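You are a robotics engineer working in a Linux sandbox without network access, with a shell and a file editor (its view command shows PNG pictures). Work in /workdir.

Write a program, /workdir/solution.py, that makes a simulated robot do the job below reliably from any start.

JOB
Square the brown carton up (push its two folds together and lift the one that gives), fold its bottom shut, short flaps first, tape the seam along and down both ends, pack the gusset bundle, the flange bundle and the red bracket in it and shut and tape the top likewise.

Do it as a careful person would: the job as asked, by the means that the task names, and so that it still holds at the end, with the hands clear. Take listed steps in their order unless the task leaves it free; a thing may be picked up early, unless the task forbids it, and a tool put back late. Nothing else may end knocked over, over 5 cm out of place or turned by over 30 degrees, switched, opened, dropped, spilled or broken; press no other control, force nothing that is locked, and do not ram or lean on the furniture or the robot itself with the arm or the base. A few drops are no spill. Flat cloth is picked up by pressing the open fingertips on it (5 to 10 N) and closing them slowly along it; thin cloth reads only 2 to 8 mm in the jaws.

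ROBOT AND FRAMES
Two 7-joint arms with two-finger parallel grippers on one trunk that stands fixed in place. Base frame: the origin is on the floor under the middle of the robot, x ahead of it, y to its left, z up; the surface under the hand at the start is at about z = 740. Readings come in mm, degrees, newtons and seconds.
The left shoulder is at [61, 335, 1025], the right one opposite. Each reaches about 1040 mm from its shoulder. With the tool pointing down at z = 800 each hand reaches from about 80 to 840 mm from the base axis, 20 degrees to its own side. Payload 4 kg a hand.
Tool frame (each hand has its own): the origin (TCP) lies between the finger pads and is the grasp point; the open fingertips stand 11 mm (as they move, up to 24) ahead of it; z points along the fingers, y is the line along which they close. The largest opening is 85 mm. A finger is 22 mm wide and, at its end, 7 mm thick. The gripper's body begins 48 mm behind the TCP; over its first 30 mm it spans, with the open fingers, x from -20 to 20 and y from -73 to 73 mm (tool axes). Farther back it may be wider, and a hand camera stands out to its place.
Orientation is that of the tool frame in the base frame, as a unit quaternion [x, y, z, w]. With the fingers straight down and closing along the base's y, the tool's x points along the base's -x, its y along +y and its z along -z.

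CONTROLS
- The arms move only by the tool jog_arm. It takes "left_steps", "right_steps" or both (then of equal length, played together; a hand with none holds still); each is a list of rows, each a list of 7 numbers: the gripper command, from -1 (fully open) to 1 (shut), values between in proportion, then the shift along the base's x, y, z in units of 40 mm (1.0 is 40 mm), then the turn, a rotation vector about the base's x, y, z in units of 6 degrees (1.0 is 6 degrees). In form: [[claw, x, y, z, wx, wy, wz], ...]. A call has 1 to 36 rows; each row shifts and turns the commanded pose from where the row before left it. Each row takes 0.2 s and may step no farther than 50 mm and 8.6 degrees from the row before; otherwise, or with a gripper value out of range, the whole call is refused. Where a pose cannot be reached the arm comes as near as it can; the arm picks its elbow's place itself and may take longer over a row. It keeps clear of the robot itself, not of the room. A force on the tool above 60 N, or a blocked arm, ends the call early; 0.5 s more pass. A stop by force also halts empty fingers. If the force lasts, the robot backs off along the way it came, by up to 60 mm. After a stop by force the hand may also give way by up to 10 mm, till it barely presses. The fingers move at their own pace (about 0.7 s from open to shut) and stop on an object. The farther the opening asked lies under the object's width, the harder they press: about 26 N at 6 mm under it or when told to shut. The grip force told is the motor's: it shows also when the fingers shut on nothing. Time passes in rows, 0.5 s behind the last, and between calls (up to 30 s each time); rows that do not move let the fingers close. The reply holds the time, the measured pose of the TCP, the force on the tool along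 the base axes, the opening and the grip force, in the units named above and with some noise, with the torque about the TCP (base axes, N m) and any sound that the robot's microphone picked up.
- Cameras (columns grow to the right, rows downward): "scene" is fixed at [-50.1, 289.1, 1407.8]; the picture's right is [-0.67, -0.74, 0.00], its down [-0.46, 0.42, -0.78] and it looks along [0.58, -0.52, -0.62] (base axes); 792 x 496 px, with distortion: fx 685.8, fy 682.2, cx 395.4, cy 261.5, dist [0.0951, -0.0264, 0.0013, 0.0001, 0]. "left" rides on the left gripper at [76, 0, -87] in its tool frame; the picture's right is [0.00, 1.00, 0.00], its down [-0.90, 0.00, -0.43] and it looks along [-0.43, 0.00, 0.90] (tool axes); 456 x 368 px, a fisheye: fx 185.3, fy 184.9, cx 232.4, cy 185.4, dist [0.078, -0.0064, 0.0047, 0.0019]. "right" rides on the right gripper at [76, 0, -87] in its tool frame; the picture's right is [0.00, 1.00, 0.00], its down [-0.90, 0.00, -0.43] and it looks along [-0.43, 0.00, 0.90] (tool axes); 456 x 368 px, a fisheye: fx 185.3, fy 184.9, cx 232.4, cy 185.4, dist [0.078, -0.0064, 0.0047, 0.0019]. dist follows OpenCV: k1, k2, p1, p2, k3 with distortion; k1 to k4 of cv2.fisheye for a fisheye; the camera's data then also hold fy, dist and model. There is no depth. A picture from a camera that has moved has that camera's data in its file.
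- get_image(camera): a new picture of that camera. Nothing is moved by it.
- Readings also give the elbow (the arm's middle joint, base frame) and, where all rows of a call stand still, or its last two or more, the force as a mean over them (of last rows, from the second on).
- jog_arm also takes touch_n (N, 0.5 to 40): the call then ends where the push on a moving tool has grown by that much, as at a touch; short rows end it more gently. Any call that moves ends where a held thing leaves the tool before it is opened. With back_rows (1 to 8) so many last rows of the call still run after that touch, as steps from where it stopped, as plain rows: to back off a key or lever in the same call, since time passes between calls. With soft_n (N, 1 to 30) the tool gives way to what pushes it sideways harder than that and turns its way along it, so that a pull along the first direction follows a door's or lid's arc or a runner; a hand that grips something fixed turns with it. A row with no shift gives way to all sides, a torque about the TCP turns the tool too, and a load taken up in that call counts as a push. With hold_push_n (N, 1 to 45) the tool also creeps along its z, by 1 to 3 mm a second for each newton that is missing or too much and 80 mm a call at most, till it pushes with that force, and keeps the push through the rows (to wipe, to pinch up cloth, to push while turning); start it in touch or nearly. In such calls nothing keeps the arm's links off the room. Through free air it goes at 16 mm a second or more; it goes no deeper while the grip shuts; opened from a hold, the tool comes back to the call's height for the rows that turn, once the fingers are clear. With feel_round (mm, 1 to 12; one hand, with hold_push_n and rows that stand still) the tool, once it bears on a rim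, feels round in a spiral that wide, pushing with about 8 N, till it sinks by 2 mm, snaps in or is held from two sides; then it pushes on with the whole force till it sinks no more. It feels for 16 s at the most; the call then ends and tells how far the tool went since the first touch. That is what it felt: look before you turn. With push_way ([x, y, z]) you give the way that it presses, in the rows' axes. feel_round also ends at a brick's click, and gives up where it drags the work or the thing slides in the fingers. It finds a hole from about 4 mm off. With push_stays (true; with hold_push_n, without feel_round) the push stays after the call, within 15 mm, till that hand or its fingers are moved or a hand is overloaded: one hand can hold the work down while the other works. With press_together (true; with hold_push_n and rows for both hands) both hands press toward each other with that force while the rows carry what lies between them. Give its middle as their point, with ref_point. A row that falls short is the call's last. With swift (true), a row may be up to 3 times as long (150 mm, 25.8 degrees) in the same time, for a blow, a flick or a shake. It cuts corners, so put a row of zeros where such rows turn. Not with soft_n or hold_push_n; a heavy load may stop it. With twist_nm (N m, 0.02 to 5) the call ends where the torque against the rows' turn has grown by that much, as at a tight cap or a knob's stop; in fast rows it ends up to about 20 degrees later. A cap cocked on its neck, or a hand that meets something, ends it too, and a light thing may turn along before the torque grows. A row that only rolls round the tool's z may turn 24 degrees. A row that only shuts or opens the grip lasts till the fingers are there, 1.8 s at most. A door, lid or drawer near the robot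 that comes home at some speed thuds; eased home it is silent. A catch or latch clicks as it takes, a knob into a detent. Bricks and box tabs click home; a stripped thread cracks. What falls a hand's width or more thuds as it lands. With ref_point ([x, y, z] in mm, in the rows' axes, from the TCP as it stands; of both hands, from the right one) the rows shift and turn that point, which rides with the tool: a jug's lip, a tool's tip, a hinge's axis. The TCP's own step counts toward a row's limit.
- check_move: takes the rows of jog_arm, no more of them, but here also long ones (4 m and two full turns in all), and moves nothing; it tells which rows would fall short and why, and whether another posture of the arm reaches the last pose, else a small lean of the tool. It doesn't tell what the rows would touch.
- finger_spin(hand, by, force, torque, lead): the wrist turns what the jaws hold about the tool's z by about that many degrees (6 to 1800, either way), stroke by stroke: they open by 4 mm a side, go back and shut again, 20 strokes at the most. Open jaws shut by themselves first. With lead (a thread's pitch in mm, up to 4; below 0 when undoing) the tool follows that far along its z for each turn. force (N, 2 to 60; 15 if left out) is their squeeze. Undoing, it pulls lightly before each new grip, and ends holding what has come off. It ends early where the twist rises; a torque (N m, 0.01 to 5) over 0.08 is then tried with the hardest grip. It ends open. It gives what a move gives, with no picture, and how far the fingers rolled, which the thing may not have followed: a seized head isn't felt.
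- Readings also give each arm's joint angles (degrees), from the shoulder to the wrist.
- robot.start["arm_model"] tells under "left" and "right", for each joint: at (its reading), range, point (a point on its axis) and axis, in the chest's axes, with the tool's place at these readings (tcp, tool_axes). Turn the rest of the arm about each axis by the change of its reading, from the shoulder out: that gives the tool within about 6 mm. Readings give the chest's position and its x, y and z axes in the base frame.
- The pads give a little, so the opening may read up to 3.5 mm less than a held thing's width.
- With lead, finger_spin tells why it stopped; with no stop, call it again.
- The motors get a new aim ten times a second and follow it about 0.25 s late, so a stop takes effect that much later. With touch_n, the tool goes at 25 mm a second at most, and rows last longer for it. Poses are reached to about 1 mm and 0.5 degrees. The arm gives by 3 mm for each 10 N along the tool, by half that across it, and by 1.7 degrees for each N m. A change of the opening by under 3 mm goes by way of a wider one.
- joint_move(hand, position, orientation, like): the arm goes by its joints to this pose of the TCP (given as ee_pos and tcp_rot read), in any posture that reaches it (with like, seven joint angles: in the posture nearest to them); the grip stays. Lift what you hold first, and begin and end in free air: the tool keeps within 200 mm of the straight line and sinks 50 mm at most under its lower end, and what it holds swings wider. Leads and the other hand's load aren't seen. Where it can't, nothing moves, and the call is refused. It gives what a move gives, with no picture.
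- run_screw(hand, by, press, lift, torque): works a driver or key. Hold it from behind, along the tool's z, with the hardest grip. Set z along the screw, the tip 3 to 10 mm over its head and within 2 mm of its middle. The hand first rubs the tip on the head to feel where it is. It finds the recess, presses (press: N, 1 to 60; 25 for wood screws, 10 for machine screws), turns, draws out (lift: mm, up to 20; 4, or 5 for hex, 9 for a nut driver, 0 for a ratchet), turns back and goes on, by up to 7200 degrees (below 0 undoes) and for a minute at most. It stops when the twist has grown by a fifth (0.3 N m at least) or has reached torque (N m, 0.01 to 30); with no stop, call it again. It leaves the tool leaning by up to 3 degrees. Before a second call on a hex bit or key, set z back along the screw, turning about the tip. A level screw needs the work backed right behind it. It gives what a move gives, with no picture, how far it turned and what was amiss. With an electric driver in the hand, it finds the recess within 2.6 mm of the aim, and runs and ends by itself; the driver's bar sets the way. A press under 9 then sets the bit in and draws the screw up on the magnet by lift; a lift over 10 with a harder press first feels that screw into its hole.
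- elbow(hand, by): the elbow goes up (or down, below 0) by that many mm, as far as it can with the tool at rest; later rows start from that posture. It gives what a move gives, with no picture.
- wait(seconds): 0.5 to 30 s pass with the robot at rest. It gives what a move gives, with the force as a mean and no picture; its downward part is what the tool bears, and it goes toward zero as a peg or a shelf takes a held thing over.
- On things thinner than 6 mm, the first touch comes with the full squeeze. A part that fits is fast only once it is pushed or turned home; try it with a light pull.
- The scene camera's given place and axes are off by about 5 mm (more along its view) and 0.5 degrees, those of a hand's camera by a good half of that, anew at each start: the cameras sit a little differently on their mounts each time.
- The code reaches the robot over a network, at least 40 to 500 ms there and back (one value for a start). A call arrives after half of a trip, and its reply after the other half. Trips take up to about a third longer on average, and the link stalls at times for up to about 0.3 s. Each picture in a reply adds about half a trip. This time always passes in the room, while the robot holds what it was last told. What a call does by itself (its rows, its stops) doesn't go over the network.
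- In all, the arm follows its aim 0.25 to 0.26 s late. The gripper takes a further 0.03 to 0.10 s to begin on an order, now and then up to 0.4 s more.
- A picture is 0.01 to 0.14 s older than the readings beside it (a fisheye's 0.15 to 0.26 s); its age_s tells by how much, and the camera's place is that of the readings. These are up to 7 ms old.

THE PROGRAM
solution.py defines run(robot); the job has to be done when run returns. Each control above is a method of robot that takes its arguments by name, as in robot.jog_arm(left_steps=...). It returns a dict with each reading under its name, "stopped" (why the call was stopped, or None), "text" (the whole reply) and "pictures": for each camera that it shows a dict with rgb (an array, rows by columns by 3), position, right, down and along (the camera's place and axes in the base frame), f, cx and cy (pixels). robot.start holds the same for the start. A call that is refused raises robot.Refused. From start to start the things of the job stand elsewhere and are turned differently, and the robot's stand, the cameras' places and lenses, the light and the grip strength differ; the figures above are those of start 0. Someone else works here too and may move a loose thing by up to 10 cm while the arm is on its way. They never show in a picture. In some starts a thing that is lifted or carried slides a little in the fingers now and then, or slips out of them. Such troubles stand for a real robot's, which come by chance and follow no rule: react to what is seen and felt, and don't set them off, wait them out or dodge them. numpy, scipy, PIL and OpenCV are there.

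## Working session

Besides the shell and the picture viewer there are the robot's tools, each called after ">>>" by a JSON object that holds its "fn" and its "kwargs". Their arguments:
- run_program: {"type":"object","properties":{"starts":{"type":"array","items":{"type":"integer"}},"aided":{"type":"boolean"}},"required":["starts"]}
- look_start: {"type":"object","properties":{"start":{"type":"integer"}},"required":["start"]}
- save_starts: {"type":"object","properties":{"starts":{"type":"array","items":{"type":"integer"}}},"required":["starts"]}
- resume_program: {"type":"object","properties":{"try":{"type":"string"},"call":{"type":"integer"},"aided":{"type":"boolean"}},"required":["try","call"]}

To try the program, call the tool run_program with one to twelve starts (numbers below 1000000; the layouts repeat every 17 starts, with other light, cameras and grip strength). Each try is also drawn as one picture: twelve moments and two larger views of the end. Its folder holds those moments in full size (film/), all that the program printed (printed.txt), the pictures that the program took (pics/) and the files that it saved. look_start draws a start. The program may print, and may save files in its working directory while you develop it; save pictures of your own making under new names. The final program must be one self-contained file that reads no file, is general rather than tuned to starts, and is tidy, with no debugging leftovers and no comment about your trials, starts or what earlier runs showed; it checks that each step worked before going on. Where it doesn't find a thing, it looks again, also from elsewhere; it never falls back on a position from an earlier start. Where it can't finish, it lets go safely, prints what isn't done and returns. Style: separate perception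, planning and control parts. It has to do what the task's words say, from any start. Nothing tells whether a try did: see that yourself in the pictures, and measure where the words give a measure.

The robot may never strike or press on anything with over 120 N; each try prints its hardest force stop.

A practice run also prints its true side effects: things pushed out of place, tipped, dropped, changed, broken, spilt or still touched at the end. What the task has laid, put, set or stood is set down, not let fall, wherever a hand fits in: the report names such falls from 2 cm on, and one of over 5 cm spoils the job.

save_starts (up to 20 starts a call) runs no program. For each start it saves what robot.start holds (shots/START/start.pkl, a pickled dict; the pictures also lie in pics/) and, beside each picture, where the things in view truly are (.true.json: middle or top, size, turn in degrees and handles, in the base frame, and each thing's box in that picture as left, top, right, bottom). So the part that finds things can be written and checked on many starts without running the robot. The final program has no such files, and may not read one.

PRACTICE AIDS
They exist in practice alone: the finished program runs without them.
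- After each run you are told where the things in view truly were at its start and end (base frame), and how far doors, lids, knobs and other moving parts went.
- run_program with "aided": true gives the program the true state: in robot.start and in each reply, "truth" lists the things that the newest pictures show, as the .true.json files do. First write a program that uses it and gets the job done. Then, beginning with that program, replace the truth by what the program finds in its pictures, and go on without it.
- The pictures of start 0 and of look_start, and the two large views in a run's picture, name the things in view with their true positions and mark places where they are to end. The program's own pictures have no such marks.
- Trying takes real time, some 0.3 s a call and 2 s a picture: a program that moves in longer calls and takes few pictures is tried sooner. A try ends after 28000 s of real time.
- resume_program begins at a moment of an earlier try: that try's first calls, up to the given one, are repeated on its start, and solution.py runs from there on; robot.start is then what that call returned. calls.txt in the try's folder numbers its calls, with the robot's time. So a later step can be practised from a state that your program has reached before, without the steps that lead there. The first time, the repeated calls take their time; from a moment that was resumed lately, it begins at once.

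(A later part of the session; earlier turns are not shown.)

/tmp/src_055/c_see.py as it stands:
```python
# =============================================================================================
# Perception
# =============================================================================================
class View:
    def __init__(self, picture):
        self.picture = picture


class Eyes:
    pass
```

```bash
cd /workdir; cat src/a_base.py src/b_dims.py
```

```text
"""Erect a flat carton, tape its bottom, pack three goods in it, then shut and tape its top.

Parts: geometry helpers and dimensions, perception (pictures to poses), planning (poses to
hand paths and arm postures), control (paths to robot calls) and the steps of the job.
Lengths are in mm, angles in degrees, forces in N; poses are in the robot's base frame.
"""
from collections import namedtuple
from functools import cached_property, partial
from itertools import product

import cv2
import numpy as np
from scipy import ndimage, optimize
from scipy.spatial.transform import Rotation

# =============================================================================================
# Geometry
# =============================================================================================
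X, Y, Z = np.eye(3)
HANDS = ("left", "right")
END = {"left": -1, "right": 1}      # the end of the carton's long axis that each hand serves

Pose = namedtuple("Pose", "p R gap", defaults=[None])    # gap: opening asked for, None to keep


class Trouble(Exception):
    """A step of the job did not work."""


def sin(deg):
    return np.sin(np.radians(deg))


def cos(deg):
    return np.cos(np.radians(deg))


def unit(v):
    return np.asarray(v, float) / np.linalg.norm(v)


def heading(deg):
    return np.array([cos(deg), sin(deg), 0.0])


def heading_of(v):
    return np.degrees(np.arctan2(v[1], v[0]))


def nearest_turn(angle, to, period=360):
    """The angle, changed by whole periods to lie as near to `to` as it can."""
    return to + (angle - to + period / 2) % period - period / 2


def rot(axis, deg):
    x, y, z = axis
    k = np.array([[0, -z, y], [z, 0, -x], [-y, x, 0]])
    return np.eye(3) + sin(deg) * k + (1 - cos(deg)) * k @ k


def turn_between(r0, r1):
    """Rotation vector in degrees that takes the axes r0 to r1."""
    return Rotation.from_matrix(r1 @ r0.T).as_rotvec(degrees=True)


def axes(z, x):
    """Axes with this z, and their x as near to the given one as it can be."""
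    z = unit(z)
    x = unit(x - z * (x @ z))
    return np.column_stack([x, np.cross(z, x), z])


def placed(point, R, local, gap=None):
    """Hand pose that puts the tool-frame point `local` at `point`."""
    return Pose(point - R @ np.asarray(local, float), R, gap)


def shifted(pose, by):
    return pose._replace(p=pose.p + by)


def between(a, b, k):
    turn = Rotation.from_rotvec(k * turn_between(a.R, b.R), degrees=True).as_matrix()
    return Pose(a.p + k * (b.p - a.p), turn @ a.R, b.gap)


class Place(namedtuple("Place", "origin yaw")):
    """Where a thing stands: a point of it and the heading of its long axis."""

    @property
    def along(self):
        return heading(self.yaw)

    @property
    def across(self):
        return heading(self.yaw + 90)

    @property
    def R(self):
        return rot(Z, self.yaw)

    def at(self, along=0.0, across=0.0, up=0.0):
        return self.origin + self.R @ [along, across, up]

    def local(self, point):
        return (point - self.origin) @ self.R

    def moved(self, along=0.0, across=0.0, up=0.0):
        return Place(self.at(along, across, up), self.yaw)

    def agrees(self, other, mm, deg):
        return (np.linalg.norm(self.origin - other.origin) < mm
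                and abs(nearest_turn(self.yaw - other.yaw, 0)) < deg)


def at_height(place, z):
    return Place(np.array([place.origin[0], place.origin[1], z]), place.yaw)


# =============================================================================================
# Dimensions
# =============================================================================================
BENCH = 740.0
CLEAR_HEIGHT = 1075.0       # hands at this height pass over everything on the bench
CARRY_HEIGHT = 990.0        # a good held at this height passes over the upright carton
FINGER_HALF = 11.0          # half the width of a finger
FULL_GAP = 85.0

# The carton, between the middles of its boards. Its long axis points to the right hand's end.
# While it lies on a wall, its Place is on the bench under that wall's middle; once it stands,
# its Place is the middle of its body.
LENGTH, WIDTH, BOARD, FLAP, SLOT = 220.0, 150.0, 4.0, 76.0, 6.0
HALF_LENGTH, HALF_WIDTH = 114.0, 79.0               # to the outer faces
SHORT_HINGE, LONG_HINGE, TOP, FLOOR = 44.0, 48.0, 50.0, -42.0   # heights over the middle
# Its three stances, each named by the height of its Place.
LYING, INVERTED, UPRIGHT = BENCH, BENCH + LONG_HINGE + FLAP, BENCH + TOP

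# shear: the angle between neighbouring walls; short, long: how far the flaps are folded in,
# those of the top once it is upright and before that those of the bottom; shut: they lie flat.
Shape = namedtuple("Shape", "stance shear short long shut", defaults=[90.0, 0.0, 0.0, False])
FLAT = Shape(LYING, 2.0)
ON_ITS_SIDE = (Shape(LYING, 80), Shape(LYING, 50), Shape(LYING, 25), FLAT)
SQUARE_ENOUGH = 68.0
SHORT_REST, LONG_REST = 90.0, 53.0      # where flaps stay once their creases are set

# Where both arms reach well: to fold, pack and turn over, and to run the gun along the seam.
FOLDING_SPOT = Place(np.array([440.0, -195.0, 0.0]), -90.0)
TAPING_SPOT = Place(np.array([425.0, -222.0, 0.0]), -141.0)
TAPING_SWIVEL = 55.0        # with the right elbow out this far, the gun keeps clear of the arm
# Where the search for the gun and for the goods begins.
GUN_SIDE, GOODS_SIDE = np.array([470.0, -550.0, BENCH]), np.array([500.0, 130.0, BENCH])

# The tape gun in its own frame: x along the handle to the roller, z up while it lies.
GUN_HEIGHT = 29.0
ROLLER, ROLLER_RADIUS = np.array([141.5, -50.5, 0.0]), 12.0
GUN_TIP = np.array([152.0, -50.0, -GUN_HEIGHT])
HANDLE_Y, HANDLE_END = -17.5, -130.0
FACE_UP, FACE_DOWN = 1, -1
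GRIP_SLANT = 20.0           # the hand's lean from upright as it takes the handle

# grip_along, grip_up: where the fingertips take it; slot: its place along the carton.
Good = namedtuple("Good", "name colour grip_along grip_up slot symmetric")
GOODS = (Good("gusset bundle", "grey", -25.0, 5.0, 56.0, False),
         Good("flange bundle", "grey", 0.0, 5.0, -52.0, True),
         Good("red bracket", "red", 0.0, 12.0, 2.0, True))
TRAY_TOP = BENCH + 5


def shut(stance):
    return Shape(stance, 90.0, 90.0, 90.0, True)


def gun_hold(slant, along, up):
    """A hold: the hand's pose in the gun's frame, its fingers either side of the handle."""
    R = axes([sin(slant), 0, -cos(slant)], np.array([cos(slant), 0, sin(slant)]))
    return Pose(np.array([along, HANDLE_Y, up]), R)


def slant_of(hold):
    return np.degrees(np.arctan2(hold.R[0, 2], -hold.R[2, 2]))
```

```bash
cd /workdir; cat src/c_see.py
```

```text
# =============================================================================================
# Perception: pictures
# =============================================================================================
BINS = 8                # directions in which edges are looked for
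TAPE_CONTRAST = 0.035   # the least by which tape is redder than card, even in a glare

# tray, bench: the shares of these in what surrounds a patch of colour.
Blob = namedtuple("Blob", "place area tray bench")


def edge_filters(angle):
    """A pair of filters that answer to steps and to thin lines with their normal at `angle`."""
    v, u = np.mgrid[-5:6, -5:6]
    n, t = (u * cos(angle) + v * sin(angle)) / 1.15, (v * cos(angle) - u * sin(angle)) / 2.2
    bell = np.exp(-(n * n + t * t) / 2)
    step, line = n * bell, (n * n - (n * n * bell).sum() / bell.sum()) * bell
    return 2 * step / np.abs(step).sum(), 1.7 * line / np.abs(line).sum()


class View:
    """A picture of a hand's fisheye camera: where points fall in it, its colours and its edges."""

    def __init__(self, picture, hand, mount_error=np.zeros(3)):
        self.position = picture["position"] + hand.R @ mount_error
        self.axes = np.array([picture[axis] for axis in ("right", "down", "along")], float)
        self.focal = np.array([picture["f"], picture["fy"]])
        self.centre = np.array([picture["cx"], picture["cy"]])
        self.dist, self.hand = np.array(picture["dist"], float), hand
        r, g, b = np.log(np.asarray(picture["rgb"], np.float32) + 12).transpose(2, 0, 1)
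        self.tint = np.dstack([r - g, g - b, g])
        self.lit = ndimage.binary_erosion(ndimage.binary_fill_holes(np.exp(g) > 22), iterations=4)
        self.free = self.lit & ~self.behind_fingers()

    def pixels(self, points):
        x, y, z = np.moveaxis((points - self.position).astype(np.float32)
                              @ self.axes.T.astype(np.float32), -1, 0)
        aside = np.hypot(x, y) + 1e-6
        angle = np.minimum(np.arctan2(aside, z), 1.5)
        scale = angle * np.polyval([*self.dist[::-1], 1], angle * angle) / aside
        return np.stack([x * scale, y * scale], -1) * self.focal + self.centre

    def behind_fingers(self):
        reach = 24 - 13 * (self.hand.gap / FULL_GAP) ** 2
        tips = [[FINGER_HALF, side * (self.hand.gap / 2 + 9), reach] for side in (-1, 1)]
        (left, row), (right, _) = self.pixels(self.hand.p + tips @ self.hand.R.T)
        v, u = np.indices(self.lit.shape)
        return v > row - 10 + 0.9 * np.maximum(0, np.maximum(left - 8 - u, u - right - 8))

    @cached_property
    def between_fingers(self):
        tips = [[-FINGER_HALF, side * (self.hand.gap / 2 - 4), 11] for side in (-1, 1)]
        (left, row), (right, _) = self.pixels(self.hand.p + tips @ self.hand.R.T)
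        v, u = np.indices(self.lit.shape)
        return (left < u) & (u < right) & (v < row + 35)

    @cached_property
    def edges(self):
        """How strong an edge of each direction is at each pixel."""
        tint = self.tint * np.float32([2.5, 2.5, 1])
        energy = np.array([np.sqrt(sum(np.square(cv2.filter2D(tint, -1, kernel)).sum(2)
                                       for kernel in edge_filters(180 * i / BINS)))
                           for i in range(BINS)])
        return np.maximum(energy - np.roll(energy, BINS // 2, 0), 0)

    @cached_property
    def near_edges(self):
        """How sure it is that an edge of each direction lies within a few pixels."""
        disc = cv2.getStructuringElement(cv2.MORPH_ELLIPSE, (5, 5))
        return np.array([cv2.GaussianBlur(cv2.dilate(sureness(edges) * self.free, disc), (0, 0), 1)
                         for edges in self.edges])

    @cached_property
    def hue(self):
        """How much redder than green, and greener than blue, each pixel is than the bench."""
        a, b, light = cv2.GaussianBlur(self.tint, (0, 0), 0.8).transpose(2, 0, 1)
        wood = self.free & (a > 0.02) & (b > 0.12) & (a + b < 0.75) & (light > np.log(100))
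        return a - np.median(a[wood]), b - np.median(b[wood])

    def coloured(self, colour):
        a, b = self.hue
        return self.free & {
            "red": (a > 0.22) & (a - b > 0.36),
            "grey": (b < -0.13) & (b - a < 0.05) & (a < 0.04) & (self.tint[..., 2] > np.log(58)),
            "green": (a < -0.2) & (b - a > 0.08),
            "wood": (np.abs(a) < 0.2) & (b > -0.1)}[colour]

    def blobs(self, colour, height, step=2.0):
        """The patches of a colour, taken to lie on a level plane."""
        offsets = np.arange(-440, 440, step)
        plane = np.stack(np.broadcast_arrays(self.position[0] + offsets,
                                             self.position[1] + offsets[:, None], height), -1)
        pixels = self.pixels(plane)
        patches = cv2.morphologyEx(self.at(self.coloured(colour), pixels).astype(np.uint8),
                                   cv2.MORPH_OPEN, np.ones((2, 2)))
        grounds = [self.at(self.coloured(ground), pixels) for ground in ("green", "wood")]
        for outline in cv2.findContours(patches, cv2.RETR_LIST, cv2.CHAIN_APPROX_NONE)[0]:
            area = -cv2.contourArea(outline, True) * step ** 2
            if 300 < area < 12000:
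                middle, (length, width), yaw = cv2.minAreaRect(outline)
                around = np.zeros_like(patches)
                cv2.ellipse(around, (middle, (length + 16, width + 16), yaw), 1, 4)
                tray, bench = (ground[around > 0].mean() for ground in grounds)
                yield Blob(Place(plane[0, 0] + [middle[0] * step, middle[1] * step, 0],
                                 yaw + 90 * (width > length)), area, tray, bench)

    def at(self, image, pixels, *layer):
        """The image's values at the nearest pixels; beyond its border, zero."""
        u, v = np.moveaxis(np.rint(pixels).astype(int), -1, 0)
        rows, columns = self.lit.shape
        inside = (u >= 0) & (u < columns) & (v >= 0) & (v < rows)
        return image[(*layer, v * inside, u * inside)] * inside

    def lines(self, points, steps):
        """For short edges in space: pixels, unit normals, bins of direction, lengths in pixels."""
        pixels = self.pixels(points)
        du, dv = np.moveaxis(self.pixels(points + steps / 4) - pixels, -1, 0) * 4
        length = np.hypot(du, dv) + 1e-6
        bins = np.rint(np.arctan2(du, -dv) * BINS / np.pi).astype(int) % BINS
        return pixels, np.stack([-dv, du], -1) / length[..., None], bins, length

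    def sees(self, sketch):
        """Which of a sketch's edge points are hidden neither by the fingers nor by its boards."""
        seen = self.at(self.free, self.pixels(sketch.points))
        rays = sketch.points - self.position
        margin = 1 - 7 / np.linalg.norm(rays, axis=1)
        for corner, a, b in sketch.boards:
            inverse = np.linalg.inv(np.column_stack([a, b, np.cross(a, b)]))
            start, way = inverse @ (self.position - corner), rays @ inverse.T
            k = -start[2] / (way[:, 2] + 1e-12)
            hit = start[:2] + k[:, None] * way[:, :2]
            seen &= ~((k > 0) & (k < margin) & (np.abs(hit - 0.5) < 0.495).all(1))
        return seen


def sureness(strength):
    return strength ** 2 / (strength ** 2 + 0.03 ** 2)


# =============================================================================================
# Perception: sketches of the things, and how they are fitted to pictures
# =============================================================================================
# points, steps: middles and spans of short pieces of edge; boards: (corner, side, side) each.
Sketch = namedtuple("Sketch", "points steps boards", defaults=[()])


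def sketch_of(lines, spacing, weights=None, boards=()):
    """A sketch of lines, each given by its corners."""
    points, steps = [], []
    for line, weight in zip(lines, weights or [1] * len(lines)):
        for a, b in zip(line, line[1:]):
            count = max(1, int(np.linalg.norm(b - a) / spacing + 0.87))
            points.append(a + np.outer(np.arange(count) + 0.5, b - a) / count)
            steps.append(np.tile(weight * (b - a) / count, (count, 1)))
    return Sketch(np.vstack(points), np.vstack(steps), boards)


def posed(sketch, p, R):
    return Sketch(p + sketch.points @ R.T, sketch.steps @ R.T)


def polygon(z, *corners):
    return np.array([(x, y, z) for x, y in corners + corners[:1]], float)


def circle(z, x, y, radius):
    angles = np.linspace(0, 360, int(radius / 2) + 9)[1:]
    return polygon(z, *zip(x + radius * cos(angles), y + radius * sin(angles)))


GUN_SKETCH = sketch_of([circle(24, 37.3, 9.8, 37.2), circle(24, 37.3, 9.8, 54.3),
                        circle(26, 142.4, -50, 12),
                        polygon(9.5, (-154, -28.3), (-21, -28.3), (-21, -6.7), (-154, -6.7))], 6)
# Face down, the gun shows its side plate, and its handle has sunk toward the bench.
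GUN_BACK_SKETCH = posed(
    sketch_of([polygon(-28, (-38, -28.5), (-38, 25), (69, 24), (154, -46), (147, -54)),
               polygon(-9.5, (-38, -28.3), (-154, -28.3), (-154, -6.7), (-38, -6.7))[:4],
               circle(-24, 37.3, 9.8, 37.2)[:10], circle(-24, 37.3, 9.8, 54.3)[:15]], 6),
    -2 * Z, rot(Y, -3.7) @ rot(X, 180))

# Each good as it may lie on its broad side; the gusset bundle looks different when upside down.
GOOD_SKETCHES = {
    "gusset bundle": [
        sketch_of([polygon(18, (-40, -25), (40, -25), (40, -13), (-12, 25), (-40, 25)) * mirror,
                   circle(18, 2.5, -6.5, 6) * mirror, polygon(18, (-24, -25), (-24, 25))[:2]], 4)
        for mirror in ([1, 1, 1], [1, -1, 1])],
    "flange bundle": [
        sketch_of([polygon(24, *[(side * x, side * y) for side in (1, -1) for x, y in (
            (10, -22), (37, -9), (42, -4), (42, 4), (37, 9), (10, 22), (0, 24))]),
                   circle(24, 0, 0, 16), circle(24, 32.5, 0, 4.5), circle(24, -32.5, 0, 4.5)], 4)],
    "red bracket": [
        sketch_of([np.array([(-40, y, 6), (-14, y, 36), (14, y, 36), (40, y, 6)]) for y in (-23, 23)]
                  + [np.array([(x, -24, 4), (x, 24, 4)]) for x in (-40, 40)]
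                  + [circle(4, x, 0, 4.3) for x in (-24, 24)], 4)]}


def fingers_sketch(hand):
    """The inner faces of the wide open finger pads, and the light strips along their sides."""
    face = [(-9.1, 42.6, -25.2), (-9.1, 42.6, 10.1), (10.4, 42.6, 10.1)]
    strip = [(10.4, y, z) for y, z in ((45, 10.1), (50.6, 10.1), (50.6, -25.2), (45, -25.2))]
    return sketch_of([hand.p + (np.array(line) * [1, side, 1]) @ hand.R.T
                      for line in (face, strip + strip[:1]) for side in (-1, 1)], 2)


def carton_sketch(place, shape):
    """The outlines of the outer faces of all walls and flaps; a crease counts as it is bent."""
    lying = shape.stance == LYING
    sideways, upward = (Z, -place.across) if lying else (place.across, Z)
    long, short = LENGTH * place.along, WIDTH * (place.along * cos(shape.shear)
                                                 + sideways * sin(shape.shear))
    first = place.at(-LENGTH / 2, 0, BOARD) if lying else place.origin - (long + short) / 2
    corners = first + np.array([0 * long, long, long + short, short, 0 * long])
    lines, weights, boards = [], [], []
    for i, (a, b) in enumerate(zip(corners, corners[1:])):
        run = unit(b - a)
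        out = np.cross(run, upward)
        hinge, angle = (SHORT_HINGE, shape.short) if i % 2 else (LONG_HINGE, shape.long)
        ends = [corner + BOARD * out for corner in (a, b)]
        boards.append((a + BOARD / 2 * out - hinge * upward, b - a, 2 * hinge * upward))
        for side, fold, shut in ((upward, angle, shape.shut),
                                 (-upward, 0, shape.stance == UPRIGHT)):
            fold = 90 if shut else fold
            root = a + BOARD / 2 * out + hinge * side + SLOT / 2 * run
            width, height = b - a - SLOT * run, FLAP * (side * cos(fold) - out * sin(fold))
            boards.append((root, width, height))
            face = root + BOARD / 2 * (out * cos(fold) + side * sin(fold))
            edges = [[end, end + hinge * side] for end in ends]
            if not shut or i % 2 == 0:
                edges += [[face, face + height], [face + width, face + width + height]]
            if not shut:
                edges.append([face + height, face + height + width])
            lines += [[end + hinge * side for end in ends], *edges]
            weights += [np.interp(fold, [10, 40], [0.2, 1])] + [1] * len(edges)
    return sketch_of(lines, 7, weights, boards)


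def match(views, sketch):
    """How surely the sketch's visible edges lie on edges of the pictures, from 0 to 1."""
    support = total = 0.0
    for view in views:
        seen = view.sees(sketch)
        pixels, normals, bins, lengths = view.lines(sketch.points[seen], sketch.steps[seen])
        strength = [view.at(view.edges, pixels + k * normals, bins) for k in (-1, 0, 1)]
        support += lengths @ sureness(np.max(strength, 0))
        total += lengths.sum()
    return support / max(total, 60)


def scan(views, sketch, place, reach, turn, step):
    """The best few places for a sketch, within `reach` and `turn` of where it is drawn."""
    offsets = np.arange(-(reach // step), reach // step + 1) * step
    shifts = np.array([(x, y, 0) for x in offsets for y in offsets], np.float32)
    size = np.linalg.norm((sketch.points - place.origin)[:, :2], axis=1).max()
    turns = np.linspace(-turn, turn, 2 * int(np.radians(turn) * size / step / 1.5 + 1) + 1)
    scores = np.zeros((len(turns), len(shifts)))
    for view in views:
        seen = np.flatnonzero(view.sees(sketch) | (not sketch.boards))
        seen = seen[::len(seen) // 110 + 1]
        weights = view.lines(sketch.points[seen], sketch.steps[seen])[3]
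        for score, angle in zip(scores, turns):
            R = rot(Z, angle).T
            points = (sketch.points[seen] - place.origin) @ R + place.origin + shifts[:, None]
            pixels, _, bins, _ = view.lines(points, sketch.steps[seen] @ R)
            score += view.at(view.near_edges, pixels, bins) @ weights / max(weights.sum(), 1)
    peaks = scores.reshape(len(turns), len(offsets), -1)
    peaks = (peaks * (peaks == ndimage.maximum_filter(peaks, 3))).ravel()
    return [Place(place.origin + shifts[best % len(shifts)], place.yaw + turns[best // len(shifts)])
            for best in np.argsort(-peaks)[:4]]


def refine(views, draw, values, spreads):
    """The values, each known to its spread, for which draw(values) lies on the pictures' edges."""
    first = values = np.array(values, float)
    for reach in (7, 5, 4, 3, 2, 2):
        sketch = draw(values)
        nudged = [draw(values + 0.1 * nudge).points for nudge in np.eye(len(values))]
        rows, misses = [np.diag(1 / np.array(spreads))], [(first - values) / spreads]
        for view in views:
            seen = view.sees(sketch)
            pixels, normals, bins, lengths = view.lines(sketch.points[seen], sketch.steps[seen])
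            miss, sure = nearest_edges(view, pixels, normals, bins, reach)
            weights = np.sqrt(sure * lengths / 10 / (1 + (2 * miss / reach) ** 2))
            slopes = [10 * ((view.pixels(points[seen]) - pixels) * normals).sum(1)
                      for points in nudged]
            rows.append(np.transpose(slopes) * weights[:, None])
            misses.append(miss * weights)
        values = values + np.linalg.lstsq(np.vstack(rows), np.hstack(misses), rcond=None)[0]
    return values


def nearest_edges(view, pixels, normals, bins, reach):
    """How far along its normal each pixel's nearest clear edge lies, and how sure that is."""
    offsets = np.arange(-reach - 0.5, reach + 0.6, 0.5)
    u, v = np.moveaxis(pixels[:, None] + offsets[:, None] * normals[:, None], -1, 0)
    strength = ndimage.map_coordinates(view.edges, [bins[:, None] + 0 * u, v, u], order=1)
    middle, offsets = strength[:, 1:-1], offsets[1:-1]
    sure = sureness(middle) * ((middle >= strength[:, :-2]) & (middle >= strength[:, 2:]))
    best = np.argmax(sure * middle ** 0.25 * np.exp(-(offsets / reach) ** 2), 1)
    return offsets[best], sure[np.arange(len(best)), best]


def mount_error(picture, hand):
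    """How far a hand's camera sits from its given place, told by where it sees the fingers."""
    view = View(picture, hand)
    view.free = view.lit

    def draw(error):
        return fingers_sketch(shifted(hand, -hand.R @ error))

    errors = [refine([view], draw, guess, [10] * 3) for guess in product((-5, 0, 5), repeat=3)]
    error = max(errors, key=lambda error: match([view], draw(error)))
    return error if match([view], draw(error)) > 0.8 else np.zeros(3)


def fit_lying(view, sketch, seed, reach):
    """(match, Place) of a rigid thing that lies, turned any way, within `reach` of a point."""
    def place(values):
        return Place(np.array([*values[:2], seed[2]]), values[2])

    def draw(values):
        return posed(sketch, place(values).origin, place(values).R)

    starts = scan([view], draw([*seed[:2], 0]), Place(seed, 0), reach, 180, reach / 6)
    fits = [refine([view], draw, [*start.origin[:2], start.yaw], [20] * 3) for start in starts]
    return best_of((match([view], draw(values)), place(values)) for values in fits)


def best_of(fits):
    return max(fits, key=lambda fit: fit[0], default=(0, None))


def sure_of(fits, least):
    score, found = best_of(fits)
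    return found if score > least else None


# =============================================================================================
# Perception: finding the things
# =============================================================================================
def fit_carton(views, guess, shape, turn):
    """(match, (Place, Shape)) of the carton, in about this shape and near the guess."""
    def read(values):
        return (Place(np.array([*values[:2], shape.stance]), values[2]),
                Shape(shape.stance, *values[3:], shape.shut))

    place = at_height(guess, shape.stance)
    spreads = [20, 20, 10, 3 if shape.shear > 8 else 0.01, *[0.1 if shape.stance == LYING else 8] * 2]
    fits = [read(refine(views, lambda values: carton_sketch(*read(values)),
                        [*start.origin[:2], start.yaw, *shape[1:4]], spreads))
            for start in [place, *scan(views, carton_sketch(place, shape), place, 126, turn, 7)]]
    return best_of((match(views, carton_sketch(*found)), found) for found in fits)


def find_carton(views, guess, shapes, turn=30):
    """The carton's place and shape, if it is seen in about one of these shapes."""
    fits = []
    for shape in shapes:
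        score, found = fit_carton(views, guess, shape, turn)
        # From above, the open carton's rim has the outline of the shut one; tape tells them apart.
        doubtful = shape.shut and shape.stance != LYING and len(shapes) > 1
        if not doubtful or tape_contrasts(views, found[0]).max() > 0.1:
            fits.append((score, found))
            if score > 0.81:
                break
    return sure_of(fits, 0.75)


def find_gun(view):
    """The tape gun as it lies face up on the bench, found from its red hub."""
    hubs = [blob.place.origin for blob in view.blobs("red", BENCH + 53) if blob.area > 2800]
    return sure_of([fit_lying(view, GUN_SKETCH, hub - 24 * Z, 45) for hub in hubs], 0.85)


def find_gun_face_down(view):
    """The tape gun as it lies face down, found from its red handle."""
    seeds = [blob.place.at(ahead) for blob in view.blobs("red", BENCH + GUN_HEIGHT)
             if blob.area > 1500 and blob.tray < 0.5 for ahead in (-95, 95)]
    return sure_of([fit_lying(view, GUN_BACK_SKETCH, seed, 36) for seed in seeds], 0.85)


def find_hold(view):
    """How the hand that took the picture holds the gun."""
    def draw(values):
        hold = gun_hold(*values)
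        R = view.hand.R @ hold.R.T
        return posed(GUN_SKETCH, view.hand.p - R @ hold.p, R)

    fits = [refine([view], draw, [slant, along, 3], [10] * 3)
            for slant in range(12, 60, 5) for along in (-76, -66, -56, -46)]
    return sure_of([(match([view], draw(values)), gun_hold(*values)) for values in fits], 0.8)


def find_good(good, view, carton, dropped_at=None):
    """Where a good lies outside the carton. One that was dropped may not lie on its broad side."""
    others = [other for other in GOODS if other.colour == good.colour and other != good]
    fits, toppled = [], []
    for blob in view.blobs(good.colour, TRAY_TOP + 18):
        if blob.area < 900 or blob.tray + blob.bench < 0.6 or within(carton, blob.place.origin):
            continue
        seed = at_height(blob.place, TRAY_TOP if blob.tray > blob.bench else BENCH)
        own, *rivals = [best_of(fit_lying(view, sketch, seed.origin, 24)
                                for sketch in GOOD_SKETCHES[each.name]) for each in [good, *others]]
        rival = best_of(rivals)[0]
        if own[0] > rival:
            fits.append(own)
        if dropped_at is not None and rival < 0.88 and blob.area < 5500:
            nearness = 1 - np.linalg.norm(seed.origin - dropped_at) / 200
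            toppled.append((nearness, seed.moved(-good.grip_along)))
    return sure_of(fits, 0.87) or sure_of(toppled, 0)


def within(carton, point):
    return bool(np.all(np.abs(carton.local(point)[:2]) < [HALF_LENGTH, HALF_WIDTH]))


def area_packed(colour, view, carton):
    """How much of a colour is seen inside the open carton."""
    return sum(blob.area for blob in view.blobs(colour, carton.origin[2] + FLOOR + 18)
               if within(carton, blob.place.origin))


def tape_contrasts(views, carton):
    """How much the seam's line differs in hue from the card beside it, at points along it."""
    stations = ([((along, 0, TOP), Z) for along in np.linspace(-100, 100, 11)]
                + [((end * HALF_LENGTH, 0, TOP - down), end * carton.along)
                   for end in (-1, 1) for down in (12, 24, 36)])
    across = np.outer([-10, -7, 7, 10, -50, -42, 42, 50], carton.across)
    contrasts = np.zeros(len(stations))
    for view, (i, (point, normal)) in product(views, enumerate(stations)):
        pixels = view.pixels(carton.at(*point) + across)
        facing = unit(view.position - carton.at(*point)) @ normal
        if facing > 0.25 and view.at(view.free | view.between_fingers, pixels).all():
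            a, b = (np.diff(view.at(hue, pixels).reshape(2, -1).mean(1))[0] for hue in view.hue)
            contrasts[i] = max(contrasts[i], -a + abs(b) / 3)
    return contrasts
```

```bash
cd /workdir; cat src/d_arm.py src/e_paths.py
```

```text
# =============================================================================================
# Planning: arm postures
# =============================================================================================
class ArmModel:
    """Kinematics of one arm. It foresees the postures that the arm takes along a path."""

    def __init__(self, start, hand):
        model = start["arm_model"][hand]
        chest, origin = np.array(start["chest axes"]).T, np.array(start["chest position"])
        self.outward = -END[hand]
        self.zero = np.array(model["at"])
        self.low, self.high = np.array(model["range"]).T
        self.points = np.array(model["point"]) @ chest.T + origin
        self.axes = np.array([unit(chest @ axis) for axis in model["axis"]])
        self.tool = Pose(chest @ model["tcp"] + origin, chest @ np.array(model["tool_axes"]).T)
        self.straight, points, joint_axes = self.forward(np.zeros(7))
        self.shoulder = points[1]
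        self.upper, self.fore = np.diff(points[[1, 3, 5], 2])
        self.hand_length = self.straight.p[2] - points[5, 2]
        self.signs = np.sign([axis @ (Y if i % 2 else Z) for i, axis in enumerate(joint_axes)])

    def forward(self, q):
        """Tool pose, and a point on and the axis of each joint."""
        R, shift, points, joint_axes = np.eye(3), np.zeros(3), [], []
        for point, axis, angle in zip(self.points, self.axes, q - self.zero):
            points.append(R @ point + shift)
            joint_axes.append(R @ axis)
            R = R @ rot(axis, angle)
            shift = points[-1] - R @ point
        tool = Pose(R @ self.tool.p + shift, R @ self.tool.R)
        return tool, np.array(points), np.array(joint_axes)

    def wrist(self, pose):
        return pose.p - pose.R[:, 2] * self.hand_length

    def stretch(self, pose):
        return np.linalg.norm(self.wrist(pose) - self.shoulder)

    def elbow_circle(self, wrist):
        """Unit vectors from the shoulder: to the wrist, square to that upward, and outward."""
        line = unit(wrist - self.shoulder)
        up = unit(Z - line * line[2])
        return line, up, self.outward * np.cross(up, line)

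    def posture(self, pose, swivel):
        """Joint angles for a pose, with the elbow swung outward by `swivel`."""
        wrist, reach = self.wrist(pose), self.stretch(pose)
        line, up, out = self.elbow_circle(wrist)
        ahead = (self.upper ** 2 - self.fore ** 2 + reach ** 2) / (2 * reach)
        aside = np.sqrt(max(self.upper ** 2 - ahead ** 2, 1.0))
        upper = unit(line * ahead + aside * (cos(swivel) * up + sin(swivel) * out))
        fore = unit(wrist - self.shoulder - upper * self.upper)
        hinge = self.signs[3] * unit(np.cross(upper, fore))
        bend = np.degrees(np.arccos(upper @ fore))
        frames = [np.column_stack([np.cross(hinge, v), hinge, v]) for v in (upper, fore)]

        def euler(R, sign):
            a, b, c = Rotation.from_matrix(R).as_euler("ZYZ", degrees=True)
            return [a, b, c] if sign > 0 else [a + 180, -b, c + 180]

        q = [*euler(frames[0], self.signs[1]), self.signs[3] * bend,
             *euler(frames[1].T @ pose.R @ self.straight.R.T, self.signs[5])]
        return self.follow(nearest_turn(np.array(q) * self.signs, 0), pose)[0]

    def follow(self, q, pose):
        """The least joint motion that reaches a nearby pose; also the joints' points."""
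        for _ in range(3):
            tool, points, joint_axes = self.forward(q)
            error = np.r_[(pose.p - tool.p) / 300, np.radians(turn_between(tool.R, pose.R))]
            if np.linalg.norm(error) < 2e-3:
                break
            J = np.vstack([np.cross(joint_axes, tool.p - points).T / 300, joint_axes.T])
            q = q + np.degrees(J.T @ np.linalg.solve(J @ J.T + 1e-4 * np.eye(6), error))
        return q, points

    def ease(self, q, path):
        """The least room, in degrees, to joint limits and to awkward elbows along a path."""
        room, before = np.inf, path[0]
        for goal in path:
            count = max(np.linalg.norm(goal.p - before.p) / 35,
                        np.linalg.norm(turn_between(before.R, goal.R)) / 8)
            for k in np.linspace(0, 1, int(count) + 2)[1:]:
                pose = between(before, goal, k)
                q, points = self.follow(q, pose)
                _, up, out = self.elbow_circle(points[5])
                elbow = points[3] - self.shoulder
                swivel = np.degrees(np.arctan2(elbow @ out, elbow @ up))
                limits = np.minimum(q - self.low, self.high - q) * [.5, 1, .3, 1.5, .3, 1, .5]
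                room = min(room, limits.min(), (swivel + 40) / 2, (95 - swivel) / 2,
                           np.hypot(q[1], 4) if abs(q[1]) < 15 else np.inf,
                           (self.upper + self.fore - 3 - self.stretch(pose)) / 2)
                if room < -10:
                    return room
            before = goal
        return room

    def best_posture(self, path):
        """The posture at the path's first pose that leaves most room along it, and that room."""
        postures = [self.posture(path[0], swivel) for swivel in (20, 35, 5, 50, -10, 65)]
        room, q = max(((self.ease(q, path), q) for q in postures), key=lambda way: min(way[0], 25))
        return q, room

    def raised(self, pose, height=CLEAR_HEIGHT):
        """The pose at a clear height, drawn toward the shoulder till the arm is not stretched."""
        pose = shifted(pose, Z * max(0.0, height - pose.p[2]))
        for _ in range(40):
            if self.stretch(pose) > 685:
                pose = shifted(pose, 10 * unit((self.shoulder - self.wrist(pose)) * [1, 1, 0]))
        return pose

    def flight(self, q, start, goal):
        """Free-air path. The hand twists the long way round where the short way has no room."""
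        def split(R):
            axis = np.cross(-Z, R[:, 2])
            size = np.linalg.norm(axis)
            swing = Rotation.from_rotvec(axis / max(size, 1e-9) * np.arctan2(size, -R[2, 2]))
            return swing.as_rotvec(degrees=True), heading_of(swing.inv().apply(R[:, 0]))

        def path(twist):
            count = int(max(abs(twist), np.linalg.norm(swing1 - swing0)) / 16)
            return [Pose(start.p + k * (goal.p - start.p),
                         Rotation.from_rotvec(swing0 + k * (swing1 - swing0), True).as_matrix()
                         @ axes(-Z, heading(twist0 + k * twist)), goal.gap)
                    for k in np.linspace(0, 1, count + 2)[1:]]

        (swing0, twist0), (swing1, twist1) = split(start.R), split(goal.R)
        short = nearest_turn(twist1 - twist0, 0)
        if abs(short) < 45:
            return path(short)
        ways = [path(short), path(short - 360 * np.sign(short))]
        return max(ways, key=lambda way: min(self.ease(q, [start] + way), 8))


# =============================================================================================
# Planning: hand poses
# =============================================================================================
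CLAMP_GAP, FOLD_GAP = 55.0, 30.0


def both_hands(pose_of, *args, **options):
    return {hand: pose_of(hand, *args, **options) for hand in HANDS}


def in_turn(steps):
    """[{hand: pose}, ...] as {hand: [poses]}."""
    return {hand: [step[hand] for step in steps] for hand in steps[0]}


def lifted(step, by):
    return {hand: shifted(pose, Z * by) for hand, pose in step.items()}


def looking(model, target):
    """A point of the bench in the middle of what the fingers leave of the camera's view."""
    way = unit((target - model.shoulder) * [1, 1, 0])
    over = model.shoulder + way * max((target - model.shoulder) @ way - 45, 320)
    return model.raised(Pose(over, axes(-Z, way), FULL_GAP))


def parked(hand):
    return Pose(np.array([400.0, -195.0 - END[hand] * 340, CLEAR_HEIGHT]), axes(-Z, X))


def leaning(hand, carton, lean):
    """Fingers down, camera toward this hand's end of the carton, wrist leant that way."""
    outward = END[hand] * carton.along
    return axes(-outward * sin(lean) - Z * cos(lean), outward)


# ---- squaring
def folds(carton, shear):
    """The carton's left fold on the bench, and the right fold that rises."""
    return (carton.at(-LENGTH / 2, 0, 5),
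            carton.at(LENGTH / 2 + WIDTH * cos(shear), 0, 5 + WIDTH * sin(shear)))


def on_folds(carton, shear, push_left, push_right):
    """Fingertips against the two folds, leaning out of the way of the walls as these rise."""
    low, high = folds(carton, shear)
    lean_left = np.interp(shear, [20, 75, 90, 115, 130], [0, 20, 30, 40, 50])
    lean_right = np.interp(shear, [20, 60, 130], [0, 25, 50])
    low = low + carton.along * push_left + Z * (22 * sin(lean_left) - 3.5)
    return {"left": placed(low, leaning("left", carton, lean_left),
                           [-FINGER_HALF, 0, 23], FOLD_GAP),
            "right": placed(high + push_right * unit(low - high),
                            leaning("right", carton, -lean_right),
                            [-FINGER_HALF, 0, 14], FOLD_GAP)}


def on_flat_carton(carton, up):
    """Fingertips on top of the flat carton, near its folds."""
    return lifted(on_folds(carton, FLAT.shear, 50, 50), 3.5 + up)


def squaring(carton, shear):
    """Steps that raise the right fold to well past square, as the card springs back.

    The carton is slid into the room that it frees, away from what lies beside its left fold.
    """
    steps = []
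    for angle in (6, 10, 20, 30, 45, 60, 75, 90, 100, 115, 130):
        if angle > shear:
            slide = 0.9 * WIDTH * max(0.0, cos(shear) - max(cos(angle), 0.0))
            steps.append(on_folds(carton.moved(slide), angle,
                                  np.interp(angle, [6, 10, 20, 30], [18, 12, 8, 3]),
                                  np.interp(angle, [6, 10, 20, 30], [13, 9, 5, 0])))
    return steps, carton.moved(slide + 22)


# ---- carrying the carton between both hands
def clamp_from_side(hand, carton, half, roll, tilt):
    """Open fingertips on an end wall, `half` from the carton's middle, the hand behind them.

    At roll 0 the camera hangs below the hand; at 90 it faces the robot. Tilt takes the wrist
    away from the camera's side.
    """
    outward = END[hand] * carton.along
    back = rot(-carton.along, roll) @ Z
    edge = FINGER_HALF * np.sign(tilt)
    R = axes(-outward * cos(tilt) - back * sin(tilt), -back)
    return placed(carton.origin + outward * half + back * edge, R, [-edge, 0, 21], CLAMP_GAP)


def clamp_from_above(hand, carton, half, up, gap=CLAMP_GAP):
    """Open fingers flat against an end wall, pointing down."""
    R = rot(carton.along, -10 * END[hand]) @ leaning(hand, carton, 6)
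    return placed(carton.at(END[hand] * half, 0, up), R, [-FINGER_HALF, 0, 21], gap)


def on_the_way(start, goal, k):
    return Place(start.origin + k * (goal.origin - start.origin),
                 start.yaw + k * nearest_turn(goal.yaw - start.yaw, 0))


def standing_up(carton, shear):
    """Stages (place, roll, tilt) that take the lying carton onto its top flaps."""
    middle = carton.moved(WIDTH / 2 * cos(shear), 0, WIDTH / 2 * sin(shear) - 6)
    high = at_height(FOLDING_SPOT, 900)
    return ([(middle, 0, 48), (middle.moved(up=35), 0, 48)]
            + [(on_the_way(middle.moved(up=35), high, k), 0, 48 - 28 * k ** 2) for k in (0.5, 1)]
            + [(high, roll, max(1, 20 - roll / 3)) for roll in range(15, 91, 15)]
            + [(at_height(high, INVERTED + up), 90, 1) for up in (20, -15)])


def turning_over(carton):
    """Stages (place, roll, tilt) that take the carton from its top flaps onto its bottom."""
    high = at_height(FOLDING_SPOT, INVERTED + 65)
    return ([(carton, 20, 35), (carton.moved(up=65), 20, 35)]
            + [(high, 20, tilt) for tilt in (25, 15, 5, 0)]
            + [(high, 20 - roll, 0) for roll in range(15, 181, 15)]
            + [(high, -160, tilt) for tilt in (-5, -15, -25, -35)]
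            + [(at_height(high, UPRIGHT + up), -160, -35) for up in (20, -22)])


# ---- flaps
def on_short_flap(hand, carton, angle, off=0.0):
    """Shut fingertips on the outer face of this hand's short flap, folded in by `angle`."""
    outward = END[hand] * carton.along
    R = leaning(hand, carton, np.interp(angle, [130, 160], [25, 8]))
    normal = outward * cos(angle) + Z * sin(angle)
    point = (carton.at(END[hand] * (HALF_LENGTH - 2), 0, SHORT_HINGE)
             + 53 * (Z * cos(angle) - outward * sin(angle)) + normal * (2 + off))
    return placed(point, R, [-FINGER_HALF * np.sign(normal @ R[:, 0]), 0, 24], 0)


def on_long_flap(hand, carton, angle, off=0.0):
    """Shut fingertips on a long flap: the left hand has the near one, the right the far one."""
    outward, R = END[hand] * carton.across, leaning(hand, carton, 45)
    normal = outward * cos(angle) + Z * sin(angle)
    point = (carton.at(0, END[hand] * (HALF_WIDTH - 2), LONG_HINGE)
             + 58 * (Z * cos(angle) - outward * sin(angle)) + normal * (2 + off))
    return placed(point, R, [FINGER_HALF, -7 * np.sign(outward @ R[:, 1]), 24], 0)


def holding_down(carton, along, up, across=0.0):
    """Open left hand with a fingertip on each long flap, `up` over the shut carton's top."""
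    way = heading(carton.yaw + 45)
    R = axes(way * sin(50) - Z * cos(50), Z)
    return placed(carton.at(along, across, TOP + up), R, [-FINGER_HALF, 0, 21], FULL_GAP)


# ---- the tape gun
def hand_on_gun(gun, hold, gap=None):
    return Pose(gun.p + gun.R @ hold.p, gun.R @ hold.R, gap)


def gun_on_tip(place, pitch):
    """The gun at its place on the bench, its handle raised by `pitch` about its tip."""
    return placed(place.at(*GUN_TIP), place.R @ rot(Y, pitch), GUN_TIP)


def on_handle_end(place, face, facing, pitch, slant=0.0):
    """The hand on the end of the gun's handle, which is raised about the gun's tip."""
    tip, end = GUN_TIP * [1, face, 1], np.array([HANDLE_END, face * HANDLE_Y, -3])
    return Pose(place.at(*(tip + rot(Y, pitch) @ (end - tip))),
                axes(place.along * sin(slant) - Z * cos(slant), facing * place.along))


def way_to_right_gun(model, place, home):
    """Paths that lift a face-down gun till it hangs, take it home and lay it down face up.

    It turns in the fingers, and its tip slides on the bench, so that the hand stays in reach.
    """
    def way(facing, slant):
        lifting = [on_handle_end(place.moved(-1.8 * pitch), FACE_DOWN, facing, pitch)
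                   for pitch in (0, 20, 40, 60, 90)]
        laying = [on_handle_end(home.moved(-slant * min(pitch, 35) / 6), FACE_UP, -facing, pitch, slant)
                  for pitch in (92, 80, 70, 60, 48, 35, 24, 12, 1)]
        lifting[-1] = model.raised(lifting[-1], 1050)
        q, room = model.best_posture(lifting[::-1])
        flight = model.flight(q, lifting[-1], shifted(laying[0], 30 * Z))
        return min(room, model.ease(q, [lifting[-1], *flight, *laying])), lifting, flight, laying

    return best_of(way(*choice) for choice in product((1, -1), (0, 10, 20)))[1:]


def gun_rolling(carton, point, pitch):
    """The gun with its roller at a point in the carton's frame; its handle leads at `pitch`."""
    x = -(carton.along * cos(pitch) + Z * sin(pitch))
    return placed(carton.at(*point), axes(carton.across, x), ROLLER)


def roller_give(hand, roller, force):
    """How far a force on the roller moves it, by the give of the arm that holds the gun."""
    lever = roller - hand.p
    return (hand.R @ ([0.15, 0.15, 0.3] * (force @ hand.R))
            + np.radians(1.7e-3) * np.cross(np.cross(lever, force), lever))


# The roller's middle in the carton's frame, the gun's pitch, and the force on the roller.
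Roll = namedtuple("Roll", "point pitch push")


def in_air(along, across, up, pitch):
    return Roll(np.array([along, across, up], float), pitch, np.zeros(3))


def on_carton(along, up, facing, pitch, force):
    """The roller on a point of the carton whose face looks up, tipped by `facing` along it."""
    normal = np.array([sin(facing), 0.0, cos(facing)])
    return Roll(np.array([along, 0.0, up]) + ROLLER_RADIUS * normal, pitch, force * normal)


TO_SEAM = [in_air(0, 180, 125, 45), in_air(-150, 70, 115, 55), in_air(-150, 0, 75, 70),
           in_air(-146, 0, -12, 88)]
FIRST_TAIL = [on_carton(-HALF_LENGTH, up, -90, 88, 5.8) for up in (-12, 24)]
# The long flaps end short of the end wall, so the roller climbs the first edge in two steps.
OVER_FIRST_EDGE = [on_carton(along, up, facing, 88, force) for along, up, facing, force in (
    (-HALF_LENGTH, 42, -90, 5.8), (-HALF_LENGTH, 45, -55, 5.8), (-107, TOP, -40, 5.8),
    (-104, TOP, -25, 6), (-90, TOP, -15, 6.8), (-62, TOP, 0, 7.5))]
ALONG_SEAM = [on_carton(along, TOP, 0, pitch, 8)
              for along, pitch in ((-62, 88), (-10, 86), (45, 82), (104, 75))]
# Pressing with the handle low would pry the gun in the jaws, so the roller passes the second
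# edge lightly.
TO_EDGE = [on_carton(104, TOP, 0, 65, 3), on_carton(107, TOP, 0, 30, 2)]
ROUND_EDGE = [on_carton(112, TOP, 0, 27, 2), in_air(121, 0, 63, 24), in_air(128, 0, 56, 21),
              in_air(130, 0, 48, 20), in_air(130, 0, 40, 20)]
DOWN_SECOND_END = [on_carton(HALF_LENGTH, up, 90, 20, 5.6) for up in (40, 24)]
SECOND_TAIL = [on_carton(HALF_LENGTH, -7, 90, 20, 5.6)]
CUTTING = [on_carton(HALF_LENGTH, -7, 90, pitch, 5) for pitch in range(42, 67, 4)]
FROM_SEAM = [in_air(152, 0, -5, 45), in_air(165, 0, 90, 40), in_air(140, 150, 70, 42)]


def hand_for_roll(carton, roll, hold):
    """The hand's aim for a roll, deeper by what the arm gives under its push."""
    hand = hand_on_gun(gun_rolling(carton, roll.point, roll.pitch), hold)
    return shifted(hand, -roller_give(hand, carton.at(*roll.point), carton.R @ roll.push))


# ---- goods
def on_good(good, place, up=0.0, gap=None):
    return Pose(place.at(good.grip_along, 0, good.grip_up + 22.5 + up), axes(-Z, place.along), gap)


def in_slot(good, carton, side, up=0.0):
    """The hand that holds a good `up` over its slot, its camera on that side of the carton.

    It leans away from the nearer end wall and, higher up, keeps to the carton's middle.
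    """
    lean = good.slot / 3 * np.interp(up, [95, 200], [1, 0])
    R = rot(carton.across, -lean) @ axes(-Z, side * carton.across)
    along = good.slot * np.interp(up, [22, 95, 200], [1, 0.5, 0])
    return Pose(carton.at(along, -20 * side, FLOOR + good.grip_up + 22.5 + up), R)


def way_to_pack(model, good, place, carton):
    """Of the ways round to take a good and to set it in, the one that leaves the arm most room."""
    places = [place, Place(place.origin, place.yaw + 180)][:1 + good.symmetric]
    ways = []
    for place, side in product(places, (1, -1)):
        taking = [on_good(good, place, 100, 72), on_good(good, place), on_good(good, place, 50),
                  model.raised(on_good(good, place), CARRY_HEIGHT)]
        setting = [in_slot(good, carton, side, up) for up in (200, 95, 0)]
        q, room = model.best_posture(taking[::-1])
        room = min(room, model.ease(q, [taking[-1], *model.flight(q, taking[-1], setting[0]),
                                        *setting]))
        ways.append((min(room, 12) + side, place, side,
                     [*taking, *model.flight(q, taking[-1], setting[0]), *setting]))
    return max(ways, key=lambda way: way[0])[1:]
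```

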